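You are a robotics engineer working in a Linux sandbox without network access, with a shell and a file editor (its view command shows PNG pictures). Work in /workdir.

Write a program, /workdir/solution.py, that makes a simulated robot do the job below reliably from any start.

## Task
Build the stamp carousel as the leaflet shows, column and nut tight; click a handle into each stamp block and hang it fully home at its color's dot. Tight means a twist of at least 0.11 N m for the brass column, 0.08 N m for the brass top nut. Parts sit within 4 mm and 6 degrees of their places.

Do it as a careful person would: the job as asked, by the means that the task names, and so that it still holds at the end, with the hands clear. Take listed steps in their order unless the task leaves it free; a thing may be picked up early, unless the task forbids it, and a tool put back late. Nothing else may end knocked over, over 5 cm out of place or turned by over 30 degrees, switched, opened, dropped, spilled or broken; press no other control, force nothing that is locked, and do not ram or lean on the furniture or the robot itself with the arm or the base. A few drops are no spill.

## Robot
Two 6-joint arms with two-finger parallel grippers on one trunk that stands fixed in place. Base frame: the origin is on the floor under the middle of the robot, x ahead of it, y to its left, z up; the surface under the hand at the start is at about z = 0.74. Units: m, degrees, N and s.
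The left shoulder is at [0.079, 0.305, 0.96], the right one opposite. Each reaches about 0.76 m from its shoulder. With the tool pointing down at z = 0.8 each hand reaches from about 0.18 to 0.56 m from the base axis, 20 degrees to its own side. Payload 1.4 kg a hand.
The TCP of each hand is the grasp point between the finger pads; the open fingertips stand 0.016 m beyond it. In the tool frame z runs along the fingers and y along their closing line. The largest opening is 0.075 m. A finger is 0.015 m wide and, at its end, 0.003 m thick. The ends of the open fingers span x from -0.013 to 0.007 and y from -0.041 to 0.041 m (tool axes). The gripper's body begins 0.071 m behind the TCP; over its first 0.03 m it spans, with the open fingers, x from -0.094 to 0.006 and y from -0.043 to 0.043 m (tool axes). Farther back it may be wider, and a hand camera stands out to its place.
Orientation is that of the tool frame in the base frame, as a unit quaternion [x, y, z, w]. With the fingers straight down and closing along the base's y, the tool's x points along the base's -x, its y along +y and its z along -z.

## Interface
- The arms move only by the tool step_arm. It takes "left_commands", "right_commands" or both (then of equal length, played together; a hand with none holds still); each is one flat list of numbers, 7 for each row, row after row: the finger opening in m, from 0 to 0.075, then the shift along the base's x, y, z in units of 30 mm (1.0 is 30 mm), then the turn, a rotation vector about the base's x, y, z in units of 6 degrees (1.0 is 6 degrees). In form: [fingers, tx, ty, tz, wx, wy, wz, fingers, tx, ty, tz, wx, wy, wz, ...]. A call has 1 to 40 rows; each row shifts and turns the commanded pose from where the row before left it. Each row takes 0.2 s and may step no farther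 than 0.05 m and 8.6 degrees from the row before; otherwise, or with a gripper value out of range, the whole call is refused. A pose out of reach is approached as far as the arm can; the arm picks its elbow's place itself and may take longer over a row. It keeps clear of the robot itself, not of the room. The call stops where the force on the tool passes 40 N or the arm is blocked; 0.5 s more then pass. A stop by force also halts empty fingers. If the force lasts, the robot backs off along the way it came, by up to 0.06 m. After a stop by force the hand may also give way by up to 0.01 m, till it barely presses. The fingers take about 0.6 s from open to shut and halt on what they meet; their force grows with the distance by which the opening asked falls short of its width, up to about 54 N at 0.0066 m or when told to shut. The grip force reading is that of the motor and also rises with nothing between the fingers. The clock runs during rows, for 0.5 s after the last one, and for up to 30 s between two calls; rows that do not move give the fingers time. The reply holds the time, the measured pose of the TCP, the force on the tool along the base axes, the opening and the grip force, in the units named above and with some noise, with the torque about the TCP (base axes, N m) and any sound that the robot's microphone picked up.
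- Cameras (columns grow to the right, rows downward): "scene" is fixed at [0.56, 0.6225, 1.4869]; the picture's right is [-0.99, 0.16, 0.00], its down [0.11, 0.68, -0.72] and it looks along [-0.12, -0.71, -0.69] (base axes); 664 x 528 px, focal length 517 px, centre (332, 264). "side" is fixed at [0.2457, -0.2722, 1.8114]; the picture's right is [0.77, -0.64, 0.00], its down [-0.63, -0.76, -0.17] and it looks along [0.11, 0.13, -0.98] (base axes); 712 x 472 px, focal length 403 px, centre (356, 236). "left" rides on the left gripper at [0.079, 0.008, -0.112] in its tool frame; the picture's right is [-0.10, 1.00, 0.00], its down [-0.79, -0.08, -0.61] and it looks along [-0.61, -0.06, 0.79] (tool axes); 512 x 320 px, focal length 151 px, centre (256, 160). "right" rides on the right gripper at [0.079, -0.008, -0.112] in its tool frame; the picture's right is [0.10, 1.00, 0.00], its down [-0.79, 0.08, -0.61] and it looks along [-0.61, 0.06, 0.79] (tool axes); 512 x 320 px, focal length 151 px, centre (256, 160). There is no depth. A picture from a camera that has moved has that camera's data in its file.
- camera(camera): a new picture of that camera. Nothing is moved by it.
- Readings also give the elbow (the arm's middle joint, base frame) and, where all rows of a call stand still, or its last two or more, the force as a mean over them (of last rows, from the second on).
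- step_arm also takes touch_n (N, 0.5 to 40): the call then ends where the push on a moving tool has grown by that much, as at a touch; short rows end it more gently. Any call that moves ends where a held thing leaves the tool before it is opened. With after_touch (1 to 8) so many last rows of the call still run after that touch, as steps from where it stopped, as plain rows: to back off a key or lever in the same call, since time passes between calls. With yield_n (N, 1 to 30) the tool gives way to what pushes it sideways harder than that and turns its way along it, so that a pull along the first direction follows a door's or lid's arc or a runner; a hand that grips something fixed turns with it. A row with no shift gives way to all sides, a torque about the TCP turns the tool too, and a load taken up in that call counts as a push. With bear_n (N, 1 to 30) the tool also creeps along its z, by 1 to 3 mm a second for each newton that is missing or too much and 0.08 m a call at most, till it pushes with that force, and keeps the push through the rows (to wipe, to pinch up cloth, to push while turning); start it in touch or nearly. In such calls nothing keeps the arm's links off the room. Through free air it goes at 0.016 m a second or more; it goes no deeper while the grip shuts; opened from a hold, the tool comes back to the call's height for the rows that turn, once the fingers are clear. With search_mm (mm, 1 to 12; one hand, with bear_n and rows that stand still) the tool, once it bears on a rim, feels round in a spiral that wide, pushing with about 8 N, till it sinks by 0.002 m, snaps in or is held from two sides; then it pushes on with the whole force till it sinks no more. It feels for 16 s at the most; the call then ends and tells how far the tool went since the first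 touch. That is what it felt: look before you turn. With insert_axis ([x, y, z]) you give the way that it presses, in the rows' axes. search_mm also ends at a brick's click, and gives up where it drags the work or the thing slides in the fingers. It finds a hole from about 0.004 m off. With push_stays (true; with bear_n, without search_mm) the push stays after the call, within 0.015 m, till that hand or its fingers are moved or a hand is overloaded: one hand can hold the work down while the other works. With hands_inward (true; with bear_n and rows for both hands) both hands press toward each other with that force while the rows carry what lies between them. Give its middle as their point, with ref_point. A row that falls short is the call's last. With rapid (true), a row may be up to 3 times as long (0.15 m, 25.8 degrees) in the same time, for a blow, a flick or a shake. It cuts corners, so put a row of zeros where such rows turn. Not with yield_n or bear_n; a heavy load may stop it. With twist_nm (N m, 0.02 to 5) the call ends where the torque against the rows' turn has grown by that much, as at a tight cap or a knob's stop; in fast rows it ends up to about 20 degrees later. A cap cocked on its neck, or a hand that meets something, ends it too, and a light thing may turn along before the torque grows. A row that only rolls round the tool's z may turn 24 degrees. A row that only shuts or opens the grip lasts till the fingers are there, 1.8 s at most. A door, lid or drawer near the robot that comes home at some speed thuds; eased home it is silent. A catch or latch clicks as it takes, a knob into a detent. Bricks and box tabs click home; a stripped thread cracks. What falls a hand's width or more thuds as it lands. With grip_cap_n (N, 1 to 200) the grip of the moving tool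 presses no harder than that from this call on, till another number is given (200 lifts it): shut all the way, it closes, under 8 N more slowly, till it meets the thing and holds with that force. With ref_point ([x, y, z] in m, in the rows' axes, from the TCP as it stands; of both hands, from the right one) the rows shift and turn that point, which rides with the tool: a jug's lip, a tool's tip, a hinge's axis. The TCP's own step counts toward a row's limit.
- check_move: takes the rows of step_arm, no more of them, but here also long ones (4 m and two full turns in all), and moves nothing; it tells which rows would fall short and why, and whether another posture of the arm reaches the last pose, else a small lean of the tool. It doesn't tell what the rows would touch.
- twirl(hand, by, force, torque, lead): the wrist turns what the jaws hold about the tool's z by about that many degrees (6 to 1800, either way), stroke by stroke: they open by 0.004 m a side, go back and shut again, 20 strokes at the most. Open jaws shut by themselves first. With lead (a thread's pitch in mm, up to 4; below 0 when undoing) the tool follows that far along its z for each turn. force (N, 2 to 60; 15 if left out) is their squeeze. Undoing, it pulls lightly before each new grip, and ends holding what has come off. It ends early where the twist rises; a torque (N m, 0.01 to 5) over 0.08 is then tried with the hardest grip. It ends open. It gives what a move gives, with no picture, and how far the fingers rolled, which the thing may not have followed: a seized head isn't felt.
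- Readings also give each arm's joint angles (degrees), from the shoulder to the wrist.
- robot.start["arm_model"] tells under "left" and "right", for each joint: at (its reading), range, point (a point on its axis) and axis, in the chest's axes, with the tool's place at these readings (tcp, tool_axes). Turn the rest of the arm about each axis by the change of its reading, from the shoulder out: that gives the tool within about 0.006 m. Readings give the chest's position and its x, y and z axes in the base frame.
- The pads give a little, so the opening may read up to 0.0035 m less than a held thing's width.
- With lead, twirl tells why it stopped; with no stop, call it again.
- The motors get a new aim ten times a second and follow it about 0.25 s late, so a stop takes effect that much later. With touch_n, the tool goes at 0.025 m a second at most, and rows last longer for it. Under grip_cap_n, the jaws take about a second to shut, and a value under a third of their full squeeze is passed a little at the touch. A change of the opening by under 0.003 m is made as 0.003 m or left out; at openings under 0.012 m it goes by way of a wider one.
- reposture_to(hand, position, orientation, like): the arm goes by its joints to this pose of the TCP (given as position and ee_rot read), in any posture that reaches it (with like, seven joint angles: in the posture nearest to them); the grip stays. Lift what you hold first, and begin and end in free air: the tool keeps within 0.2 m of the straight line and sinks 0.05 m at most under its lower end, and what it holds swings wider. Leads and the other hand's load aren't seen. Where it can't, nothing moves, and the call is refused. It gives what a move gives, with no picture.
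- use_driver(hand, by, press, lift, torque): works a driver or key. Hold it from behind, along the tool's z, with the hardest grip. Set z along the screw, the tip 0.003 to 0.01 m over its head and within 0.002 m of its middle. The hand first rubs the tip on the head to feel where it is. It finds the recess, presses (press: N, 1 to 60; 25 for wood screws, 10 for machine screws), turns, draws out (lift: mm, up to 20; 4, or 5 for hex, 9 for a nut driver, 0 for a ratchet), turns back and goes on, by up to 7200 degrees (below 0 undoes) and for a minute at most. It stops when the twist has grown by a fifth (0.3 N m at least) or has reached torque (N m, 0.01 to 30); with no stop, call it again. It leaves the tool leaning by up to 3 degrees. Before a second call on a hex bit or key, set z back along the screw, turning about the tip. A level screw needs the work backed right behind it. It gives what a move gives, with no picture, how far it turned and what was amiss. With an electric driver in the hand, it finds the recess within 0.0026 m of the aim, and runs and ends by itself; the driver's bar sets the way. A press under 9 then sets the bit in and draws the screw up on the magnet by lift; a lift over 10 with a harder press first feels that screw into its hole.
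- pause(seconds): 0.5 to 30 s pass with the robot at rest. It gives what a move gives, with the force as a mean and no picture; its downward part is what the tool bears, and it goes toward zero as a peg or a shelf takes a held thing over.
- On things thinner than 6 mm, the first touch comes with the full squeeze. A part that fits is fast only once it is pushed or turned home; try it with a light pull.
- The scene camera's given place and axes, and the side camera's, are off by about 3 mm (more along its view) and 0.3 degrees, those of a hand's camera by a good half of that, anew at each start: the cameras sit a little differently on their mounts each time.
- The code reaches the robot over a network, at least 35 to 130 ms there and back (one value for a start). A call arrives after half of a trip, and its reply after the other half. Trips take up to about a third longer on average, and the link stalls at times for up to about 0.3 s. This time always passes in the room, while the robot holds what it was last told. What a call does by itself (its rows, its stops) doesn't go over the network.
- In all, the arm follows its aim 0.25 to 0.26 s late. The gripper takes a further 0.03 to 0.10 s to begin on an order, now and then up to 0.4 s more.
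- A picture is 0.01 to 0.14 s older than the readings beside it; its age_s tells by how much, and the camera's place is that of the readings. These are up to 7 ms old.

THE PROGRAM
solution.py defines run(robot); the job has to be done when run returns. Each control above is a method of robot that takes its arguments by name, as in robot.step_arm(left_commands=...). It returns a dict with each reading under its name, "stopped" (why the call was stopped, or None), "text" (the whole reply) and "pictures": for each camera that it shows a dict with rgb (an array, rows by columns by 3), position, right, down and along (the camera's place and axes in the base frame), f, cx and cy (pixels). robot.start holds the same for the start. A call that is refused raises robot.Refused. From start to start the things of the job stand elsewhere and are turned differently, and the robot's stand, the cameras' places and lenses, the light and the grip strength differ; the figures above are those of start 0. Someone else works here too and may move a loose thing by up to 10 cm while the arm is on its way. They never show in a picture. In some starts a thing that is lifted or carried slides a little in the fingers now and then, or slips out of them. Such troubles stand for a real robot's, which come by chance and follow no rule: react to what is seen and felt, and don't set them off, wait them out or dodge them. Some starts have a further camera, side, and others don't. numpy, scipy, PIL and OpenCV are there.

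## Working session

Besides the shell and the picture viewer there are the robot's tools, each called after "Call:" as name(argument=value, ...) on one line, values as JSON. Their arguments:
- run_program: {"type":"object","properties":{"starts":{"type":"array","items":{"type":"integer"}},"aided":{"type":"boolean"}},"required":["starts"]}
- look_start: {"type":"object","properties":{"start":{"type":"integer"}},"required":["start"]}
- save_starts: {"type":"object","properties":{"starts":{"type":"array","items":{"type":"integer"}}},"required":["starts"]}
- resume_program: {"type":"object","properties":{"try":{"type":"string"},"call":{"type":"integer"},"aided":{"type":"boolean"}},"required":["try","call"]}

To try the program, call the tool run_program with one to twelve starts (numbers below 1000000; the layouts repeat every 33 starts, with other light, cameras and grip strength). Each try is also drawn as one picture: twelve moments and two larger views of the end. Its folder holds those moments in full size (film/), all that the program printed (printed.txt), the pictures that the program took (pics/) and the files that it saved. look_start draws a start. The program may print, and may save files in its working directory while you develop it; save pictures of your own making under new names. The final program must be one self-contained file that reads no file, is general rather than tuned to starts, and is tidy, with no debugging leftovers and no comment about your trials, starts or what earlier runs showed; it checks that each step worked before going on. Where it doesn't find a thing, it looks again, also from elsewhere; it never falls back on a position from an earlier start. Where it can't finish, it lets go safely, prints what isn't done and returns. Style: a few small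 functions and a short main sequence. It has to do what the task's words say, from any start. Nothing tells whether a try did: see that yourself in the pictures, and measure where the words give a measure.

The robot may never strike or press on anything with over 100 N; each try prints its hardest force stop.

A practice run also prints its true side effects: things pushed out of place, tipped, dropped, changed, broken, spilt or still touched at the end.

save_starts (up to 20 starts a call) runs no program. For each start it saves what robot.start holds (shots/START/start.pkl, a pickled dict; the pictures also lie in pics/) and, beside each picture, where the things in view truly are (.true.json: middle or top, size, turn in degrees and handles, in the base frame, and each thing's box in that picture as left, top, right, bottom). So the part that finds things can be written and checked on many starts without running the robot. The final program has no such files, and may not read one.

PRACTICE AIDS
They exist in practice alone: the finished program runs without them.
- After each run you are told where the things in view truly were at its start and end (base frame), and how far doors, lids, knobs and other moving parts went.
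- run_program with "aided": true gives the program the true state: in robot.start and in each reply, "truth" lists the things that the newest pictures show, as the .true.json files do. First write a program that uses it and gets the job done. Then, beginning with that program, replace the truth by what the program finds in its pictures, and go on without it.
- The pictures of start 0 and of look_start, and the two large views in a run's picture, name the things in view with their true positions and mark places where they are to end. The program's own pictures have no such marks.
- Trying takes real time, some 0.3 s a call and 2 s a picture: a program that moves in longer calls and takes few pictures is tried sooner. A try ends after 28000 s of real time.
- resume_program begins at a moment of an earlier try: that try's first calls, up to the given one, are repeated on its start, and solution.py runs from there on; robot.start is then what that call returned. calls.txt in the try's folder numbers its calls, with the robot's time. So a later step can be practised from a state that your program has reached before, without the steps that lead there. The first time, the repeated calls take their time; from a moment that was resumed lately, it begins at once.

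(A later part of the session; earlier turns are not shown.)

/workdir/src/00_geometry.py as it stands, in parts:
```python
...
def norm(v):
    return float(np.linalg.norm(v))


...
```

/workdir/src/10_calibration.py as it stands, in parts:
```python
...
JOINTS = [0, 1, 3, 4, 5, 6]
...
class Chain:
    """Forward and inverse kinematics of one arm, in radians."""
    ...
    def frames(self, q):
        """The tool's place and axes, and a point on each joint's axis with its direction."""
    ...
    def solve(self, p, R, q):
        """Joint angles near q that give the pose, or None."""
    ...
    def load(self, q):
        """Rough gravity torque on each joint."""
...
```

```bash
cd /workdir; ls; ls dev src runs; cat src/00_geometry.py
```

```text
dev
pics
runs
shots
solution.py
src
start0
tmp
dev:
cal1.py
cal2.py
cal3.py
cal4.py
common.py
fit1.py
fr.py
fr2.py
kin.py
reg.py
reg2.py
x1.py
x2.py
xbase.py

runs:
003_start0
004_start1
004_start3
004_start5
004_start6

src:
00_geometry.py
10_calibration.py
"""Builds the stamp carousel with two arms.

The hands' true poses come from matching the table's wood grain in the hand cameras against the
scene camera.  Parts are found by colour and measured by fitting their turned outlines to edges.
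"""
import cv2
import numpy as np
from scipy.spatial.transform import Rotation

TABLE = 0.74
UP = np.array([0.0, 0.0, 1.0])
DOWN = np.diag([-1.0, 1.0, -1.0])
OPEN = 0.075


class Trouble(Exception):
    """A step did not work out."""


# ---------------------------------------------------------------- geometry

def unit(v):
    return v / (np.linalg.norm(v, axis=-1, keepdims=True) + 1e-12)


def norm(v):
    return float(np.linalg.norm(v))


def turn(rotvec):
    return Rotation.from_rotvec(rotvec).as_matrix()


def rotvec(matrix):
    return Rotation.from_matrix(matrix).as_rotvec()


def level(degrees):
    """The horizontal unit vector with that bearing."""
    return np.array([np.cos(np.radians(degrees)), np.sin(np.radians(degrees)), 0.0])


def bearing(v):
    return float(np.degrees(np.arctan2(v[1], v[0])))


def angle(a, b):
    return float(np.degrees(np.arccos(np.clip(unit(a) @ unit(b), -1, 1))))


def swing(a, b):
    """The shortest rotation that takes direction a to direction b."""
    return turn(unit(np.cross(a, b)) * np.radians(angle(a, b)))


def at_height(p, z):
    return np.array([p[0], p[1], z])


def attitude(yaw, lean=0.0, toward=0.0):
    """Tool axes: fingers down, turned by yaw, then leant so that they point toward a bearing."""
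    return turn(np.radians(lean) * level(toward - 90)) @ turn(np.radians(yaw) * UP) @ DOWN


class View:
    """A picture with the pose of its camera."""

    def __init__(self, picture):
        self.rgb = np.ascontiguousarray(picture['rgb'])
        self.eye = np.array(picture['position'], float)
        axes = np.array([picture['right'], picture['down'], picture['along']], float).T
        self.axes = Rotation.from_matrix(axes).as_matrix()
        self.f = picture['f']
        self.centre = np.array([picture['cx'], picture['cy']]) - 0.5
        self.log = np.log(self.rgb.astype(np.float32) + 4)
        self.hidden = np.zeros(self.rgb.shape[:2], np.float32)
        self.tint, self.wood = wood_pixels(self.log)

    def project(self, points):
        d = (points - self.eye) @ self.axes
        return self.centre + self.f * d[..., :2] / np.maximum(d[..., 2:], 1e-4)

    def rays(self, pixels):
        d = (np.asarray(pixels, float) - self.centre) / self.f
        return np.concatenate([d, np.ones_like(d[..., :1])], -1) @ self.axes.T

    def on_plane(self, pixels, z):
        return hit(self.eye, self.rays(pixels), z)


def hit(eye, rays, z=TABLE):
    return eye + rays * (z - eye[..., 2:]) / np.minimum(rays[..., 2:], -1e-6)


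def lookup(image, pixels, outside=0.0):
    """Bilinear samples of an image at pixels given as (..., 2)."""
    uv = np.clip(pixels, -99, 9999).astype(np.float32).reshape(-1, pixels.shape[-2], 2)
    found = cv2.remap(image, uv, None, cv2.INTER_LINEAR, borderValue=[outside] * 4)
    return found.reshape(pixels.shape[:-1] + image.shape[2:])


def blur(image, sigma):
    return cv2.GaussianBlur(image, (0, 0), sigma)


def wood_pixels(log):
    """The table's tint (log red/green, log green/blue) and the mask of bare table."""
    tint = blur(log[..., :2] - log[..., 1:], 0.8)
    likely = (tint[..., 0] > 0.04) & (tint[..., 0] < 0.32) & (tint[..., 1] > 0.08) & (tint[..., 1] < 0.5)
    middle = np.median(tint[likely], axis=0) if likely.any() else np.array([0.18, 0.25])
    near = np.all(np.abs(tint - middle) < [0.07, 0.13], axis=-1).astype(np.uint8)
    return middle, cv2.erode(cv2.medianBlur(near, 3), np.ones((5, 5))).astype(np.float32)
```

```bash
cd /workdir; cat src/10_calibration.py; cat dev/common.py; cat dev/xbase.py
```

```text
# ---------------------------------------------------------------- arm model and its calibration

JOINTS = [0, 1, 3, 4, 5, 6]
OFFSET = np.radians([[0.4, -0.4, 0.6, 0.0, 1.0, 0.0], [0.5, 0.7, 0.7, 2.2, 2.0, 2.5]])      # mean and doubt
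FLEX = np.radians([[0.0, 0.05, -0.04, 0.45, 1.0, 0.1], [0.001, 0.02, 0.05, 0.1, 0.2, 0.2]])     # per N m
WORKING = np.radians([15.0, 30.0, 95.0, 55.0, 90.0, 0.0])


class Chain:
    """Forward and inverse kinematics of one arm, in radians."""

    def __init__(self, model, chest):
        self.zero = np.radians(model['at'])[JOINTS]
        self.limits = np.radians(model['range'])[JOINTS].T
        self.points = np.array(model['point'])[JOINTS] + chest
        self.axes = unit(np.array(model['axis'])[JOINTS])
        self.tcp = np.array(model['tcp']) + chest
        self.tool = Rotation.from_matrix(np.array(model['tool_axes']).T).as_matrix()

    def frames(self, q):
        """The tool's place and axes, and a point on each joint's axis with its direction."""
        R, t, points, axes = np.eye(3), np.zeros(3), [], []
        for point, axis, step in zip(self.points, self.axes, turn(self.axes * (q - self.zero)[:, None])):
            points.append(R @ point + t)
            axes.append(R @ axis)
            R = R @ step
            t = points[-1] - R @ point
        return R @ self.tcp + t, R @ self.tool, np.array(points), np.array(axes)

    def pose(self, q):
        return self.frames(q)[:2]

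    def solve(self, p, R, q):
        """Joint angles near q that give the pose, or None."""
        for _ in range(25):
            at, B, points, axes = self.frames(q)
            miss = np.r_[p - at, 0.2 * rotvec(R @ B.T)]
            if norm(miss) < 2e-5:
                return q
            J = np.r_[np.cross(axes, at - points).T, 0.2 * axes.T]
            step = J.T @ np.linalg.solve(J @ J.T + 1e-5 * np.eye(6), miss)
            moved = np.clip(q + step * min(1.0, 0.6 / np.abs(step).max()), *(self.limits + [[-0.1], [0.1]]))
            if norm(moved - q) < 0.3 * norm(miss):
                break
            q = moved
        return None

    def load(self, q):
        """Rough gravity torque on each joint."""
        p, R, points, axes = self.frames(q)
        centres = np.array([points[0], (points[1] + points[2]) / 2, (points[2] + points[3]) / 2,
                            points[4], points[5], p + R @ [-0.035, 0, -0.1]])
        weights = 9.8 * np.array([0, 1.3, 1.0, 0.45, 0.4, 0.7])
        levers = (weights[None, :, None] * (centres[None] - points[:, None]) * np.triu(np.ones((6, 6)))[..., None])
        return (np.cross(levers.sum(1), -UP) * axes).sum(1)


class Grain:
    """The table's wood grain as the scene camera shows it from above."""
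    CELL = 0.002

    def __init__(self, view):
        self.eye = view.eye.copy()
        grid = self.grid([0.15, -0.95], [0.95, 0.85])
        self.corner = grid[0, 0, :2]
        self.layers = np.zeros(grid.shape[:2] + (4,), np.float32)
        self.add(view)

    def add(self, view):
        """Fills in what the scene camera did not show so far."""
        grain, seen = self.stripes(view, self.grid([0.15, -0.95], [0.95, 0.85]))
        layers = np.dstack([grain, seen, *np.gradient(grain, self.CELL)])
        new = (cv2.erode(seen, np.ones((3, 3))) > 0) & (self.layers[..., 1] == 0)
        self.layers[new] = layers[new]

    @classmethod
    def grid(cls, low, high):
        x, y = np.meshgrid(*[np.arange(a, b, cls.CELL) for a, b in zip(low, high)], indexing='ij')
        return np.dstack([x, y, np.full_like(x, TABLE)])

    @staticmethod
    def stripes(view, grid):
        both = lookup(np.dstack([view.log.mean(2), view.wood]), view.project(grid))
        seen = (both[..., 1] > 0.99).astype(np.float32)
        fine, coarse = [blur(both[..., 0] * seen, s) / (blur(seen, s) + 1e-4) for s in (1.0, 4.0)]
        grain = (fine - coarse) * seen
        return grain / (np.sqrt(blur(grain ** 2, 8) / (blur(seen, 8) + 1e-3)) + 0.005), seen

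    def samples(self, view, count):
        """Rays to bare table near a hand camera, with the grain seen along them."""
        grid = self.grid(view.eye[:2] - 0.36, view.eye[:2] + 0.36)
        grain, seen = self.stripes(view, grid)
        rays = grid - view.eye
        reach = np.linalg.norm(rays, axis=-1)
        good = (cv2.erode(seen, np.ones((3, 3))) > 0) & (reach < 0.45) & (rays[..., 2] < -0.3 * reach)
        pick = np.random.default_rng(0).permutation(good.sum())[:count]
        return rays[good][pick], grain[good][pick], good.sum()

    def at(self, points, error):
        """Grain, validity and slope at table points, given the scene camera's error."""
        seen = hit(self.eye, (points - self.eye - error[:3]) @ turn(error[3:]))
        return lookup(self.layers, ((seen[..., :2] - self.corner) / self.CELL)[..., ::-1])

    def match(self, eye, rays, grain, error):
        """Correlation, and normal equations for a shift and turn of the hand camera and of the scene camera."""
        points = hit(eye, rays)
        found = self.at(points, error)
        good = found[:, 1] > 0.99
        if good.sum() < 200:
            return 0.0, np.zeros((12, 12)), np.zeros(12)
        points, found, grain = points[good], found[good], grain[good]
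        columns = []
        for origin, sign in ((eye, 1), (self.eye, -1)):
            d = points - origin
            slope = np.c_[found[:, 2:], -(found[:, 2:] * d[:, :2]).sum(1) / d[:, 2]] * sign
            columns += [slope, np.cross(d, slope)]
        J, miss = np.hstack(columns), grain - found[:, 0]
        weighted = J.T / (1 + (miss / 0.7) ** 2) / 6
        return np.corrcoef(grain, found[:, 0])[0, 1], weighted @ J, weighted @ miss

    def polish(self, eye, rays, grain, error, x, doubt, rounds):
        """Refines a shift and turn x of the camera whose inverse covariance is doubt."""
        for _ in range(rounds):
            score, H, g = self.match(eye + x[:3], rays @ turn(x[3:]).T, grain, error)
            x = x + np.linalg.solve(H[:6, :6] + doubt, g[:6] - doubt @ x)
        return score, x

    def register(self, view, error, covariance):
        """The shift and turn of a hand's view that fits the grain best, or None."""
        rays, grain, cells = self.samples(view, 3000)
        lost = np.trace(covariance[3:, 3:]) > np.radians(1.0) ** 2
        if cells < (12000 if lost else 4000):
            return None
        doubt, tries = np.linalg.inv(covariance), 6000 if lost else 300
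        guesses = np.random.default_rng(1).multivariate_normal(np.zeros(6), 1.5 * covariance, tries)
        guesses[0] = 0
        points = hit(view.eye + guesses[:, None, :3], rays[:400] @ turn(guesses[:, 3:]).transpose(0, 2, 1))
        order = np.argsort(-self.at(points, error)[..., 0] @ grain[:400])[:tries // 400 + 2]
        fits = [self.polish(view.eye, rays[:1200], grain[:1200], error, guesses[i], doubt, 5) for i in order]
        score, x = self.polish(view.eye, rays, grain, error, max(fits, key=lambda f: f[0])[1], doubt, 5)
        return x if score > 0.78 else None


class Calibration:
    """Kalman filter over the scene camera's error and each arm's offsets, sag, camera mount and base."""
    STRAY = np.diag([0.0006] * 3 + [np.radians(0.15)] * 3) ** 2      # what the model leaves open in one pose
    SLOTS = {'left': slice(6, 27), 'right': slice(27, 48)}

    def __init__(self, chains):
        self.grain = None
        self.state = np.zeros(48)
        self.covariance = np.diag(np.r_[[0.004] * 3, [0.005] * 3, np.zeros(42)] ** 2)
        for name, slot in self.SLOTS.items():
            p, _, points, axes = chains[name].frames(WORKING)
            tied = np.eye(21)
            tied[18:, :6] = -np.cross(axes, p - points).T       # the offsets hardly move the fingertips
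            doubt = np.r_[OFFSET[1], FLEX[1], [0.0012] * 3, [0.003] * 3, [0.004] * 3]
            self.state[slot] = tied @ np.r_[OFFSET[0], FLEX[0], np.zeros(9)]
            self.covariance[slot, slot] = tied @ np.diag(doubt ** 2) @ tied.T

    def bend(self, arm, q):
        """How far the links lie from where the motors read."""
        values = self.state[self.SLOTS[arm.name]]
        return values[:6] + values[6:12] * arm.chain.load(q)

    def base(self, arm):
        return self.state[self.SLOTS[arm.name]][18:]

    def pose(self, arm, q):
        p, R = arm.chain.pose(q + self.bend(arm, q))
        return p + self.base(arm), R

    def place_scene(self, view):
        view.eye = view.eye + self.state[:3]
        view.axes = turn(self.state[3:6]) @ view.axes

    def predict(self, arm, view, mount):
        """Sets a hand's view to the modelled pose; returns that pose's derivative by the state."""
        slot = self.SLOTS[arm.name]
        values = self.state[slot]
        p, R, points, axes = arm.chain.frames(arm.q + self.bend(arm, arm.q))
        eye = p + R @ (mount[0] + values[12:15])
        view.eye, view.axes = eye + values[18:], R @ turn(values[15:18]) @ mount[1]
        joints = np.r_[np.cross(axes, eye - points).T, axes.T]
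        J = np.zeros((6, len(self.state)))
        J[:, slot] = np.c_[joints, joints * arm.chain.load(arm.q), np.kron(np.eye(2), R), np.eye(6, 3)]
        return J

    def spread(self, J):
        """Covariance of a hand camera's pose against the grain map."""
        J = J.copy()
        J[:, :6] -= np.eye(6)
        J[:3, 3:6] -= np.cross(np.eye(3), [0.4, 0, TABLE] - self.grain.eye).T
        return J @ self.covariance @ J.T + 6 * self.STRAY

    def place_hand(self, arm, view):
        """Gives a hand's view its true pose and learns from it; returns what the model misses, or None."""
        p, R = arm.chain.pose(arm.q)
        mount = R.T @ (view.eye - p), R.T @ view.axes
        x = self.grain.register(view, self.state[:6], self.spread(self.predict(arm, view, mount)))
        if x is None:
            return None
        eye, axes = view.eye, view.axes = view.eye + x[:3], turn(x[3:]) @ view.axes
        _, H, g = self.grain.match(eye, *self.grain.samples(view, 6000)[:2], self.state[:6])
        before, n = self.state.copy(), len(self.state)
        prior = np.linalg.inv(np.block([[self.covariance, np.zeros((n, 6))], [np.zeros((6, n)), self.STRAY]]))
        for _ in range(2):
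            J = self.predict(arm, view, mount)
            off = np.r_[view.eye - eye, rotvec(view.axes @ axes.T)] - J @ (self.state - before)
            A = np.r_[np.c_[J, np.eye(6)], np.eye(6, n + 6)]
            covariance = np.linalg.inv(A.T @ H @ A + prior)
            step = covariance @ A.T @ (g - H[:, :6] @ off)
            self.state = before + step[:n]
        self.covariance = covariance[:n, :n]
        self.predict(arm, view, mount)
        shift = step[n:n + 3] + np.cross(step[n + 3:], self.pose(arm, arm.q)[0] - view.eye)
        view.eye, view.axes = view.eye + step[n:n + 3], turn(step[n + 3:]) @ view.axes
        return np.r_[shift, step[n + 3:]]

import pickle, json, numpy as np, cv2
from PIL import Image
def start(n): return pickle.load(open(f'/workdir/shots/{n}/start.pkl','rb'))
def truth(n):
    import glob
    out=[]
    for f in glob.glob(f'/workdir/shots/{n}/pics/*.true.json'):
        for t in json.load(open(f))['things']:
            if not any(t['name']==o['name'] and t['centre']==o['centre'] for o in out): out.append(t)
    return out
def save(a,name,scale=1):
    a=np.asarray(a)
    if scale!=1: a=cv2.resize(a,None,fx=scale,fy=scale,interpolation=cv2.INTER_CUBIC)
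    Image.fromarray(a.astype(np.uint8)).save('/workdir/tmp/'+name)
def tile(ims,cols):
    h=max(i.shape[0] for i in ims); w=max(i.shape[1] for i in ims)
    rows=(len(ims)+cols-1)//cols
    out=np.zeros((rows*h,cols*w,3),np.uint8)
    for k,i in enumerate(ims):
        r,c=divmod(k,cols); out[r*h:r*h+i.shape[0],c*w:c*w+i.shape[1]]=i
    return out
def project(pic,P):
    d=np.asarray(P,float)-pic['position']
    z=d@pic['along']
    return np.stack([pic['cx']+pic['f']*(d@pic['right'])/z,pic['cy']+pic['f']*(d@pic['down'])/z],-1)
def ortho(pic,z,x0,x1,y0,y1,res):
    xs=np.arange(x1,x0,-res); ys=np.arange(y1,y0,-res)
    X,Y=np.meshgrid(xs,ys,indexing='ij')
    uv=project(pic,np.stack([X,Y,np.full_like(X,z)],-1)).astype(np.float32)
    return cv2.remap(pic['rgb'],uv[...,0]-0.5,uv[...,1]-0.5,cv2.INTER_CUBIC)
def load(run):
    import glob
    return pickle.load(open(glob.glob(f'/workdir/runs/{run}*/log.pkl')[0],'rb'))
def pics(log,cam):
    out=[]; last=None
    for n,k,r in log:
        if 'left_position' in r: last=r
        if cam in r.get('pictures',{}): out.append((r['pictures'][cam],last,k,r))
    return out
def recam(pic,P,half,n=400,up=(0,0,1),interp=cv2.INTER_CUBIC):
    """virtual camera looking straight at P; half = half width in m at P"""
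    P=np.asarray(P,float); a=P-pic['position']; a/=np.linalg.norm(a)
    r=np.cross(a,up); r/=np.linalg.norm(r); d=np.cross(a,r)
    s=(np.arange(n)+.5)/n*2*half-half
    Q=P+s[None,:,None]*r+s[:,None,None]*d
    uv=project(pic,Q).astype(np.float32)
    return cv2.remap(pic['rgb'],uv[...,0]-0.5,uv[...,1]-0.5,interp)
def ray(pic,u,v):
    d=pic['along']+(u-pic['cx'])/pic['f']*pic['right']+(v-pic['cy'])/pic['f']*pic['down']
    return d/np.linalg.norm(d)
def onz(pic,u,v,z):
    d=ray(pic,u,v); return pic['position']+d*(z-pic['position'][2])/d[2]
def gam(im,g=0.7): return (255*(im/255.)**g).astype(np.uint8)
import numpy as np, pickle, time
from scipy.spatial.transform import Rotation as Rot
np.set_printoptions(precision=4,suppress=True,linewidth=160)
def rot(v): return Rot.from_rotvec(v).as_matrix()
def rvec(R): return Rot.from_matrix(R).as_rotvec()
DOWN=np.diag([-1.,1,-1])
def ori(yaw=0,tilt=0,tdir=0):
    """tool down, turned by yaw, then leaning so that it points toward direction tdir"""
    a=np.radians(tdir)
    return rot(np.radians(tilt)*np.array([np.sin(a),-np.cos(a),0]))@rot([0,0,np.radians(yaw)])@DOWN
LOG=[]
class X:
    def __init__(s,robot):
        s.r=robot; s.last=robot.start; s.cmd={}; s.g={}
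        for h in ('left','right'):
            s.cmd[h]=s.pose(h); s.g[h]=min(0.075,s.last[h+'_grip_width'])
        LOG.append(('start',{},robot.start))
    def pose(s,h): return np.array(s.last[h+'_position']),Rot.from_quat(s.last[h+'_ee_rot']).as_matrix()
    def call(s,name,tag='',**k):
        t=time.time()
        try: r=getattr(s.r,name)(**k)
        except s.r.Refused as e:
            print('REFUSED',name,e); return None
        if 'left_position' in r: s.last=r
        LOG.append((name,dict(k,tag=tag,cmd=dict(s.cmd)),r))
        return r
    def move(s,h,p,R=None,g=None,v=0.03,w=7,hold=0,show=True,**k):
        p0,R0=s.cmd[h]; p=np.array(p,float)
        if R is None: R=R0
        if g is not None: s.g[h]=g
        d=p-p0; r=np.degrees(rvec(R@R0.T))
        n=int(max(1,np.ceil(np.linalg.norm(d)/v),np.ceil(np.linalg.norm(r)/w)))
        rows=[[s.g[h],*(d/n/0.03),*(r/n/6)]]*n+[[s.g[h],0,0,0,0,0,0]]*hold
        s.cmd[h]=(p,R)
        for i in range(0,len(rows),40):
            res=s.call('step_arm',**{h+'_commands':[float(x) for x in np.ravel(rows[i:i+40])]},**k)
        if show: s.show(h)
        return res
    def show(s,h,tag=''):
        a,B=s.pose(h); p,R=s.cmd[h]; L=s.last
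        print(tag,f"t={L['time_s']:.1f}",h,'at',a,'err',np.round((a-p)*1000,1),np.round(np.degrees(rvec(B@R.T)),1),'F',L[h+'_ft_force'],'T',L[h+'_ft_torque'],'w',L[h+'_grip_width'],L[h+'_gripper_force'],'q',L[h+'_joint angles'],'stop',L['stopped'])
    def pic(s,c,tag=''): return s.call('camera',tag=tag,camera=c)
def dump(): pickle.dump(LOG,open('log.pkl','wb'))
```

```bash
cd /workdir; cat dev/cal1.py; cat dev/x2.py; cat runs/003_start0/calls.txt | head -20; cat shots/0/pics/000_scene.true.json | head -c 3500; ls shots/0/pics
```

```text
import os,sys,time; os.environ['OMP_NUM_THREADS']='1'; os.environ['OPENBLAS_NUM_THREADS']='1'
from common import *
exec(open('../src/00_geometry.py').read()+open('../src/10_calibration.py').read())
cv2.setNumThreads(1)
np.set_printoptions(precision=2,suppress=True,linewidth=190)
class A: pass
for n in (1,3,5,6):
    L=load(f'004_start{n}'); s=L[0][2]; C=Calibration({h:Chain(s['arm_model'][h],np.array(s['chest position'])) for h in ('left','right')}); C.grain=Grain(View(pics(L,'scene')[1][0])); t=time.time()
    data=[]
    for h in ('right','left'):
        a=A(); a.name=h; a.chain=Chain(s['arm_model'][h],np.array(s['chest position']))
        data.append([(a,h,p,r) for p,r,_,_ in pics(L,h)[1:]])
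    E={'left':[],'right':[]}
    for pair in zip(*data):
      for a,h,p,r in pair:
        a.q=a.chain.solve(np.array(r[h+'_position']),Rotation.from_quat(r[h+'_ee_rot']).as_matrix(),np.radians(r[h+'_joint angles'])[JOINTS])
        p0,R0=C.pose(a,a.q); o=C.place_hand(a,View(p))
        if o is None: print('fail',n,h); continue
        p1,R1=C.pose(a,a.q); E[h].append(np.r_[(p1+o[:3]-p0)*1000,np.degrees(rotvec(turn(o[3:])@R1@R0.T))])
    print(n,round(time.time()-t),'scene',C.state[:3]*1000,np.degrees(C.state[3:6]))
    for h in E:
        v=C.state[C.SLOTS[h]]; e=np.array(E[h])
        print('  ',h,'first',e[0],'early',np.sqrt((e[2:6]**2).mean(0)),'late',np.sqrt((e[10:]**2).mean(0)),'\n        off',np.degrees(v[:6]),'flex',np.degrees(v[6:12]),'mount',v[12:15]*1000,v[18:]*1000)
def run(robot):
    x=X(robot); rng=np.random.default_rng(1)
    A={h:Arm(robot.start['arm_model'][h],np.array(robot.start['chest position'])) for h in ('left','right')}
    try:
        x.move('right',[0.19,-0.3,0.96],ori()); x.move('left',[0.19,0.3,0.96],ori())
        x.pic('scene'); x.pic('side')
        for h,s in (('right',-1),('left',1)):
            x.pic(h); n=0
            while n<26:
                p=np.array([rng.uniform(0.3,0.5),s*rng.uniform(-0.02,0.42),rng.uniform(0.86,0.92)])
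                az=np.degrees(np.arctan2(p[1]-s*0.3,p[0]-0.06))
                R=ori(az+rng.uniform(-100,100),rng.choice([0,0,20,40]),az+rng.uniform(-120,120))
                q,e=A[h].ik(p,R)
                if e>1e-3 or np.min(np.minimum(q-A[h].rng[:,0],A[h].rng[:,1]-q))<8: continue
                p0,R0=x.cmd[h]
                q0=A[h].ik(p0,R0)[0]; rows=[]; m=int(max(abs(q-q0).max()/5,3))
                for k in range(1,m+1):
                    a,B=A[h].fk(q0+(q-q0)*k/m); a[2]=max(a[2],0.86)
                    rows+=[0.075,*((a-p0)/0.03),*(np.degrees(rvec(B@R0.T))/6)]; p0,R0=a,B
                try: r=robot.step_arm(**{h+'_commands':[float(v) for v in rows]})
                except robot.Refused as e: print('refused'); continue
                x.cmd[h]=(p0,R0); x.last=r; LOG.append(('step_arm',dict(cmd=dict(x.cmd),h=h),r))
                x.show(h); x.pic(h); n+=1
            x.move(h,[0.38,s*0.2,0.88],ori(-s*15))
            p,R=x.cmd[h]
            for k in range(30):
                d=rng.normal(size=3)*rng.choice([0.001,0.003,0.006]); p=p+d; x.move(h,p,R,hold=int(rng.choice([0,0,3])))
                if k%6==0: x.call('pause',seconds=1.0); x.show(h,'pause')
            x.move(h,[0.19,s*0.3,0.96],ori())
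    finally: dump(); print('.'*1500)
1 1.2 s step_arm
2 1.3 s camera
3 2.8 s step_arm
4 2.9 s camera
5 2.9 s camera
6 5.1 s step_arm
7 5.2 s camera
8 5.2 s camera
9 6.4 s step_arm
10 6.4 s camera
11 6.5 s camera
12 8.8 s step_arm
13 8.9 s camera
14 8.9 s camera
15 13.1 s step_arm
16 13.2 s camera
17 13.2 s camera
18 15.8 s step_arm
19 15.8 s camera
20 15.8 s camera
{"time_s": 0.0, "things": [{"name": "carousel foot", "centre": [0.411, -0.119, 0.755], "size": [0.124, 0.124, 0.03], "yaw": 92.0, "tilt": 0, "foot_top_z": [0.74, 0.77], "box": [314, 249, 374, 294]}, {"name": "slotted wheel", "centre": [0.576, -0.345, 0.751], "size": [0.152, 0.15, 0.022], "yaw": -180.0, "tilt": 0, "foot_top_z": [0.74, 0.762], "box": [223, 191, 289, 233]}, {"name": "red stamp block", "centre": [0.566, 0.105, 0.75], "size": [0.038, 0.038, 0.021], "yaw": -48.0, "tilt": 0, "foot_top_z": [0.74, 0.761], "box": [266, 357, 290, 382]}, {"name": "orange stamp block", "centre": [0.419, 0.223, 0.75], "size": [0.038, 0.038, 0.021], "yaw": -15.0, "tilt": 0, "foot_top_z": [0.74, 0.761], "box": [367, 405, 392, 433]}, {"name": "yellow stamp block", "centre": [0.485, 0.044, 0.75], "size": [0.038, 0.038, 0.021], "yaw": -45.0, "tilt": 0, "foot_top_z": [0.74, 0.761], "box": [309, 323, 331, 346]}, {"name": "green stamp block", "centre": [0.326, 0.028, 0.75], "size": [0.038, 0.038, 0.021], "yaw": -67.0, "tilt": 0, "foot_top_z": [0.74, 0.761], "box": [393, 306, 414, 328]}, {"name": "blue stamp block", "centre": [0.478, 0.119, 0.75], "size": [0.038, 0.038, 0.021], "yaw": -121.0, "tilt": 0, "foot_top_z": [0.74, 0.761], "box": [320, 356, 343, 381]}, {"name": "purple stamp block", "centre": [0.573, 0.261, 0.75], "size": [0.038, 0.038, 0.021], "yaw": -67.0, "tilt": 0, "foot_top_z": [0.74, 0.761], "box": [270, 443, 296, 473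]}, {"name": "brass column", "centre": [0.581, -0.061, 0.754], "size": [0.03, 0.03, 0.117], "yaw": -106.0, "tilt": 91, "foot_top_z": [0.737, 0.77], "box": [248, 276, 272, 326]}, {"name": "brass top nut", "centre": [0.39, -0.495, 0.752], "size": [0.026, 0.026, 0.024], "yaw": 110.0, "tilt": 0, "foot_top_z": [0.74, 0.764], "box": [320, 159, 330, 170]}, {"name": "stamp handle", "centre": [0.279, -0.242, 0.752], "size": [0.025, 0.025, 0.059], "yaw": 129.0, "tilt": 90, "foot_top_z": [0.74, 0.765], "box": [379, 213, 404, 230]}, {"name": "stamp handle", "centre": [0.354, -0.36, 0.774], "size": [0.025, 0.025, 0.059], "yaw": -90.0, "tilt": 0, "foot_top_z": [0.745, 0.804], "box": [344, 175, 355, 196]}, {"name": "stamp handle", "centre": [0.265, -0.362, 0.752], "size": [0.025, 0.025, 0.059], "yaw": -156.0, "tilt": 90, "foot_top_z": [0.74, 0.765], "box": [379, 183, 390, 201]}, {"name": "stamp handle", "centre": [0.366, -0.22, 0.752], "size": [0.025, 0.025, 0.059], "yaw": 129.0, "tilt": 90, "foot_top_z": [0.74, 0.765], "box": [343, 223, 367, 240]}, {"name": "stamp handle", "centre": [0.41, -0.36, 0.774], "size": [0.025, 0.025, 0.059], "yaw": -90.0, "tilt": 0, "foot_top_z": [0.745, 0.804], "box": [320, 177, 331, 198]}, {"name": "stamp handle", "centre": [0.41, -0.415, 0.774], "size": [0.025, 0.025, 0.059], "yaw": -90.0, "tilt": 0, "foot_top_z": [0.745, 0.804], "box": [317, 164, 327, 184]}]}000_left.json
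000_left.png
000_left.true.json
000_right.json
000_right.png
000_right.true.json
000_scene.json
000_scene.png
000_scene.true.json
000_side.json
000_side.png
000_side.true.json
```

View /workdir/start0/pics/000_scene.png

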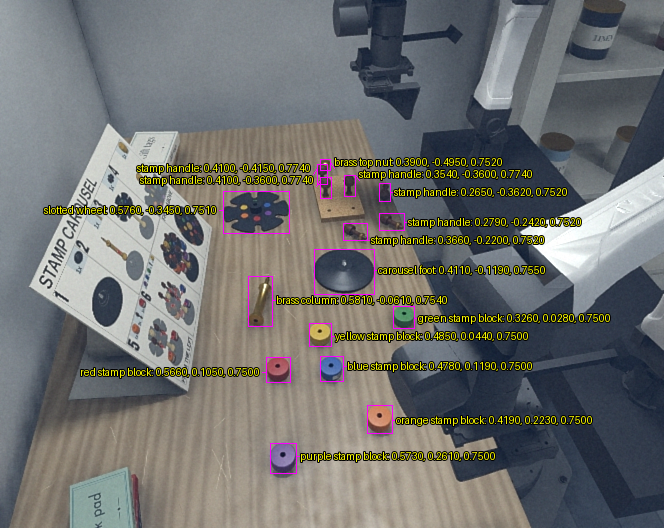

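```bash
cd /workdir/dev; cat > stiff.py <<'E'
import os,sys,time; os.environ['OMP_NUM_THREADS']='1'; os.environ['OPENBLAS_NUM_THREADS']='1'
from common import *
exec(open('../src/00_geometry.py').read()+open('../src/10_calibration.py').read())
np.set_printoptions(precision=3,suppress=True,linewidth=190)
for n in (1,3,5,6):
    L=load(f'004_start{n}'); s=L[0][2]
    for h in ('right','left'):
        c=Chain(s['arm_model'][h],np.array(s['chest position'])); D=[];T=[];G=[];Q=[]
        for name,k,r in L[1:]:
            if name!='step_arm' or 'cmd' not in k: continue
            q0=np.radians(r[h+'_joint angles'])[JOINTS]
            q=c.solve(np.array(r[h+'_position']),Rotation.from_quat(r[h+'_ee_rot']).as_matrix(),q0)
            qc=c.solve(*k['cmd'][h],q0)
            if q is None or qc is None: continue
            if Q and norm(q-Q[-1])<1e-3: continue
            p,R,pts,ax=c.frames(q); J=np.r_[np.cross(ax,p-pts).T,ax.T]
            T.append(J.T@np.r_[r[h+'_ft_force'],r[h+'_ft_torque']]); D.append(qc-q); G.append(c.load(q)); Q.append(q)
        D=np.array(D);T=np.array(T);G=np.array(G); ok=np.abs(D).max(1)<0.04; D,T,G=D[ok],T[ok],G[ok]
        K=[np.polyfit(D[:,j],T[:,j],1) for j in range(6)]
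        print(n,h,len(D),'K',np.array(K)[:,0].round(0),'off',np.array(K)[:,1],'corr',np.array([np.corrcoef(D[:,j],T[:,j])[0,1] for j in range(6)]).round(2))
        print('     lo',np.degrees(np.percentile(D,10,0)),'hi',np.degrees(np.percentile(D,90,0)))
E
python stiff.py
```

```text
1 right 70 K [ -3.  11. -38.  28.   2.  -5.] off [ 0.035  0.002 -0.121 -0.051 -0.045  0.005] corr [-0.07  0.4  -0.59  0.37  0.07 -0.41]
     lo [-0.236 -0.631 -0.841 -0.253 -0.196 -0.417] hi [0.167 0.804 0.323 0.457 0.337 0.382]
1 left 73 K [ -7.  11. -43.  28.  -2.  -2.] off [-0.014 -0.007 -0.137  0.033 -0.001  0.006] corr [-0.11  0.39 -0.72  0.47 -0.08 -0.17]
     lo [-0.136 -0.486 -1.071 -0.253 -0.294 -0.44 ] hi [0.296 1.025 0.307 0.568 0.321 0.222]
3 right 71 K [ -4.  12. -56.  17.  -1.  -4.] off [-0.016  0.037 -0.167 -0.106  0.004 -0.008] corr [-0.1   0.38 -0.69  0.23 -0.06 -0.35]
     lo [-0.46  -0.788 -0.726 -0.143 -0.257 -0.386] hi [0.253 0.567 0.309 0.666 0.436 0.454]
3 left 75 K [-20.  16. -59.  31. -11.  -4.] off [-0.013  0.079  0.038  0.054  0.033  0.002] corr [-0.3   0.61 -0.78  0.35 -0.32 -0.35]
     lo [-0.138 -0.634 -0.649 -0.361 -0.171 -0.403] hi [0.265 0.74  0.515 0.295 0.241 0.431]
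5 right 71 K [ -5.   3. -31.   5.  -1.  -2.] off [ 0.051  0.016  0.014 -0.061 -0.047  0.002] corr [-0.15  0.11 -0.53  0.1  -0.05 -0.23]
     lo [-0.533 -1.021 -0.335 -0.317 -0.226 -0.677] hi [0.246 0.401 0.673 0.553 0.438 0.264]
5 left 72 K [ -9.   9. -46.  18. -11.   0.] off [ 0.052 -0.006 -0.126  0.022 -0.033 -0.005] corr [-0.15  0.49 -0.62  0.23 -0.42  0.02]
     lo [-0.163 -0.726 -0.666 -0.414 -0.348 -0.468] hi [0.312 0.732 0.416 0.312 0.286 0.564]
6 right 77 K [ -6.  15. -47.  37.  -1.  -2.] off [ 0.027  0.027 -0.104 -0.098 -0.031  0.014] corr [-0.16  0.55 -0.67  0.42 -0.03 -0.21]
     lo [-0.278 -0.694 -0.692 -0.202 -0.256 -0.315] hi [0.253 0.672 0.463 0.397 0.34  0.368]
6 left 68 K [-17.  13. -57.  24.  -8.  -4.] off [ 0.029  0.014 -0.053  0.059  0.005 -0.002] corr [-0.37  0.48 -0.75  0.32 -0.29 -0.37]
     lo [-0.179 -0.66  -0.788 -0.424 -0.349 -0.391] hi [0.379 0.832 0.437 0.392 0.246 0.412]
```

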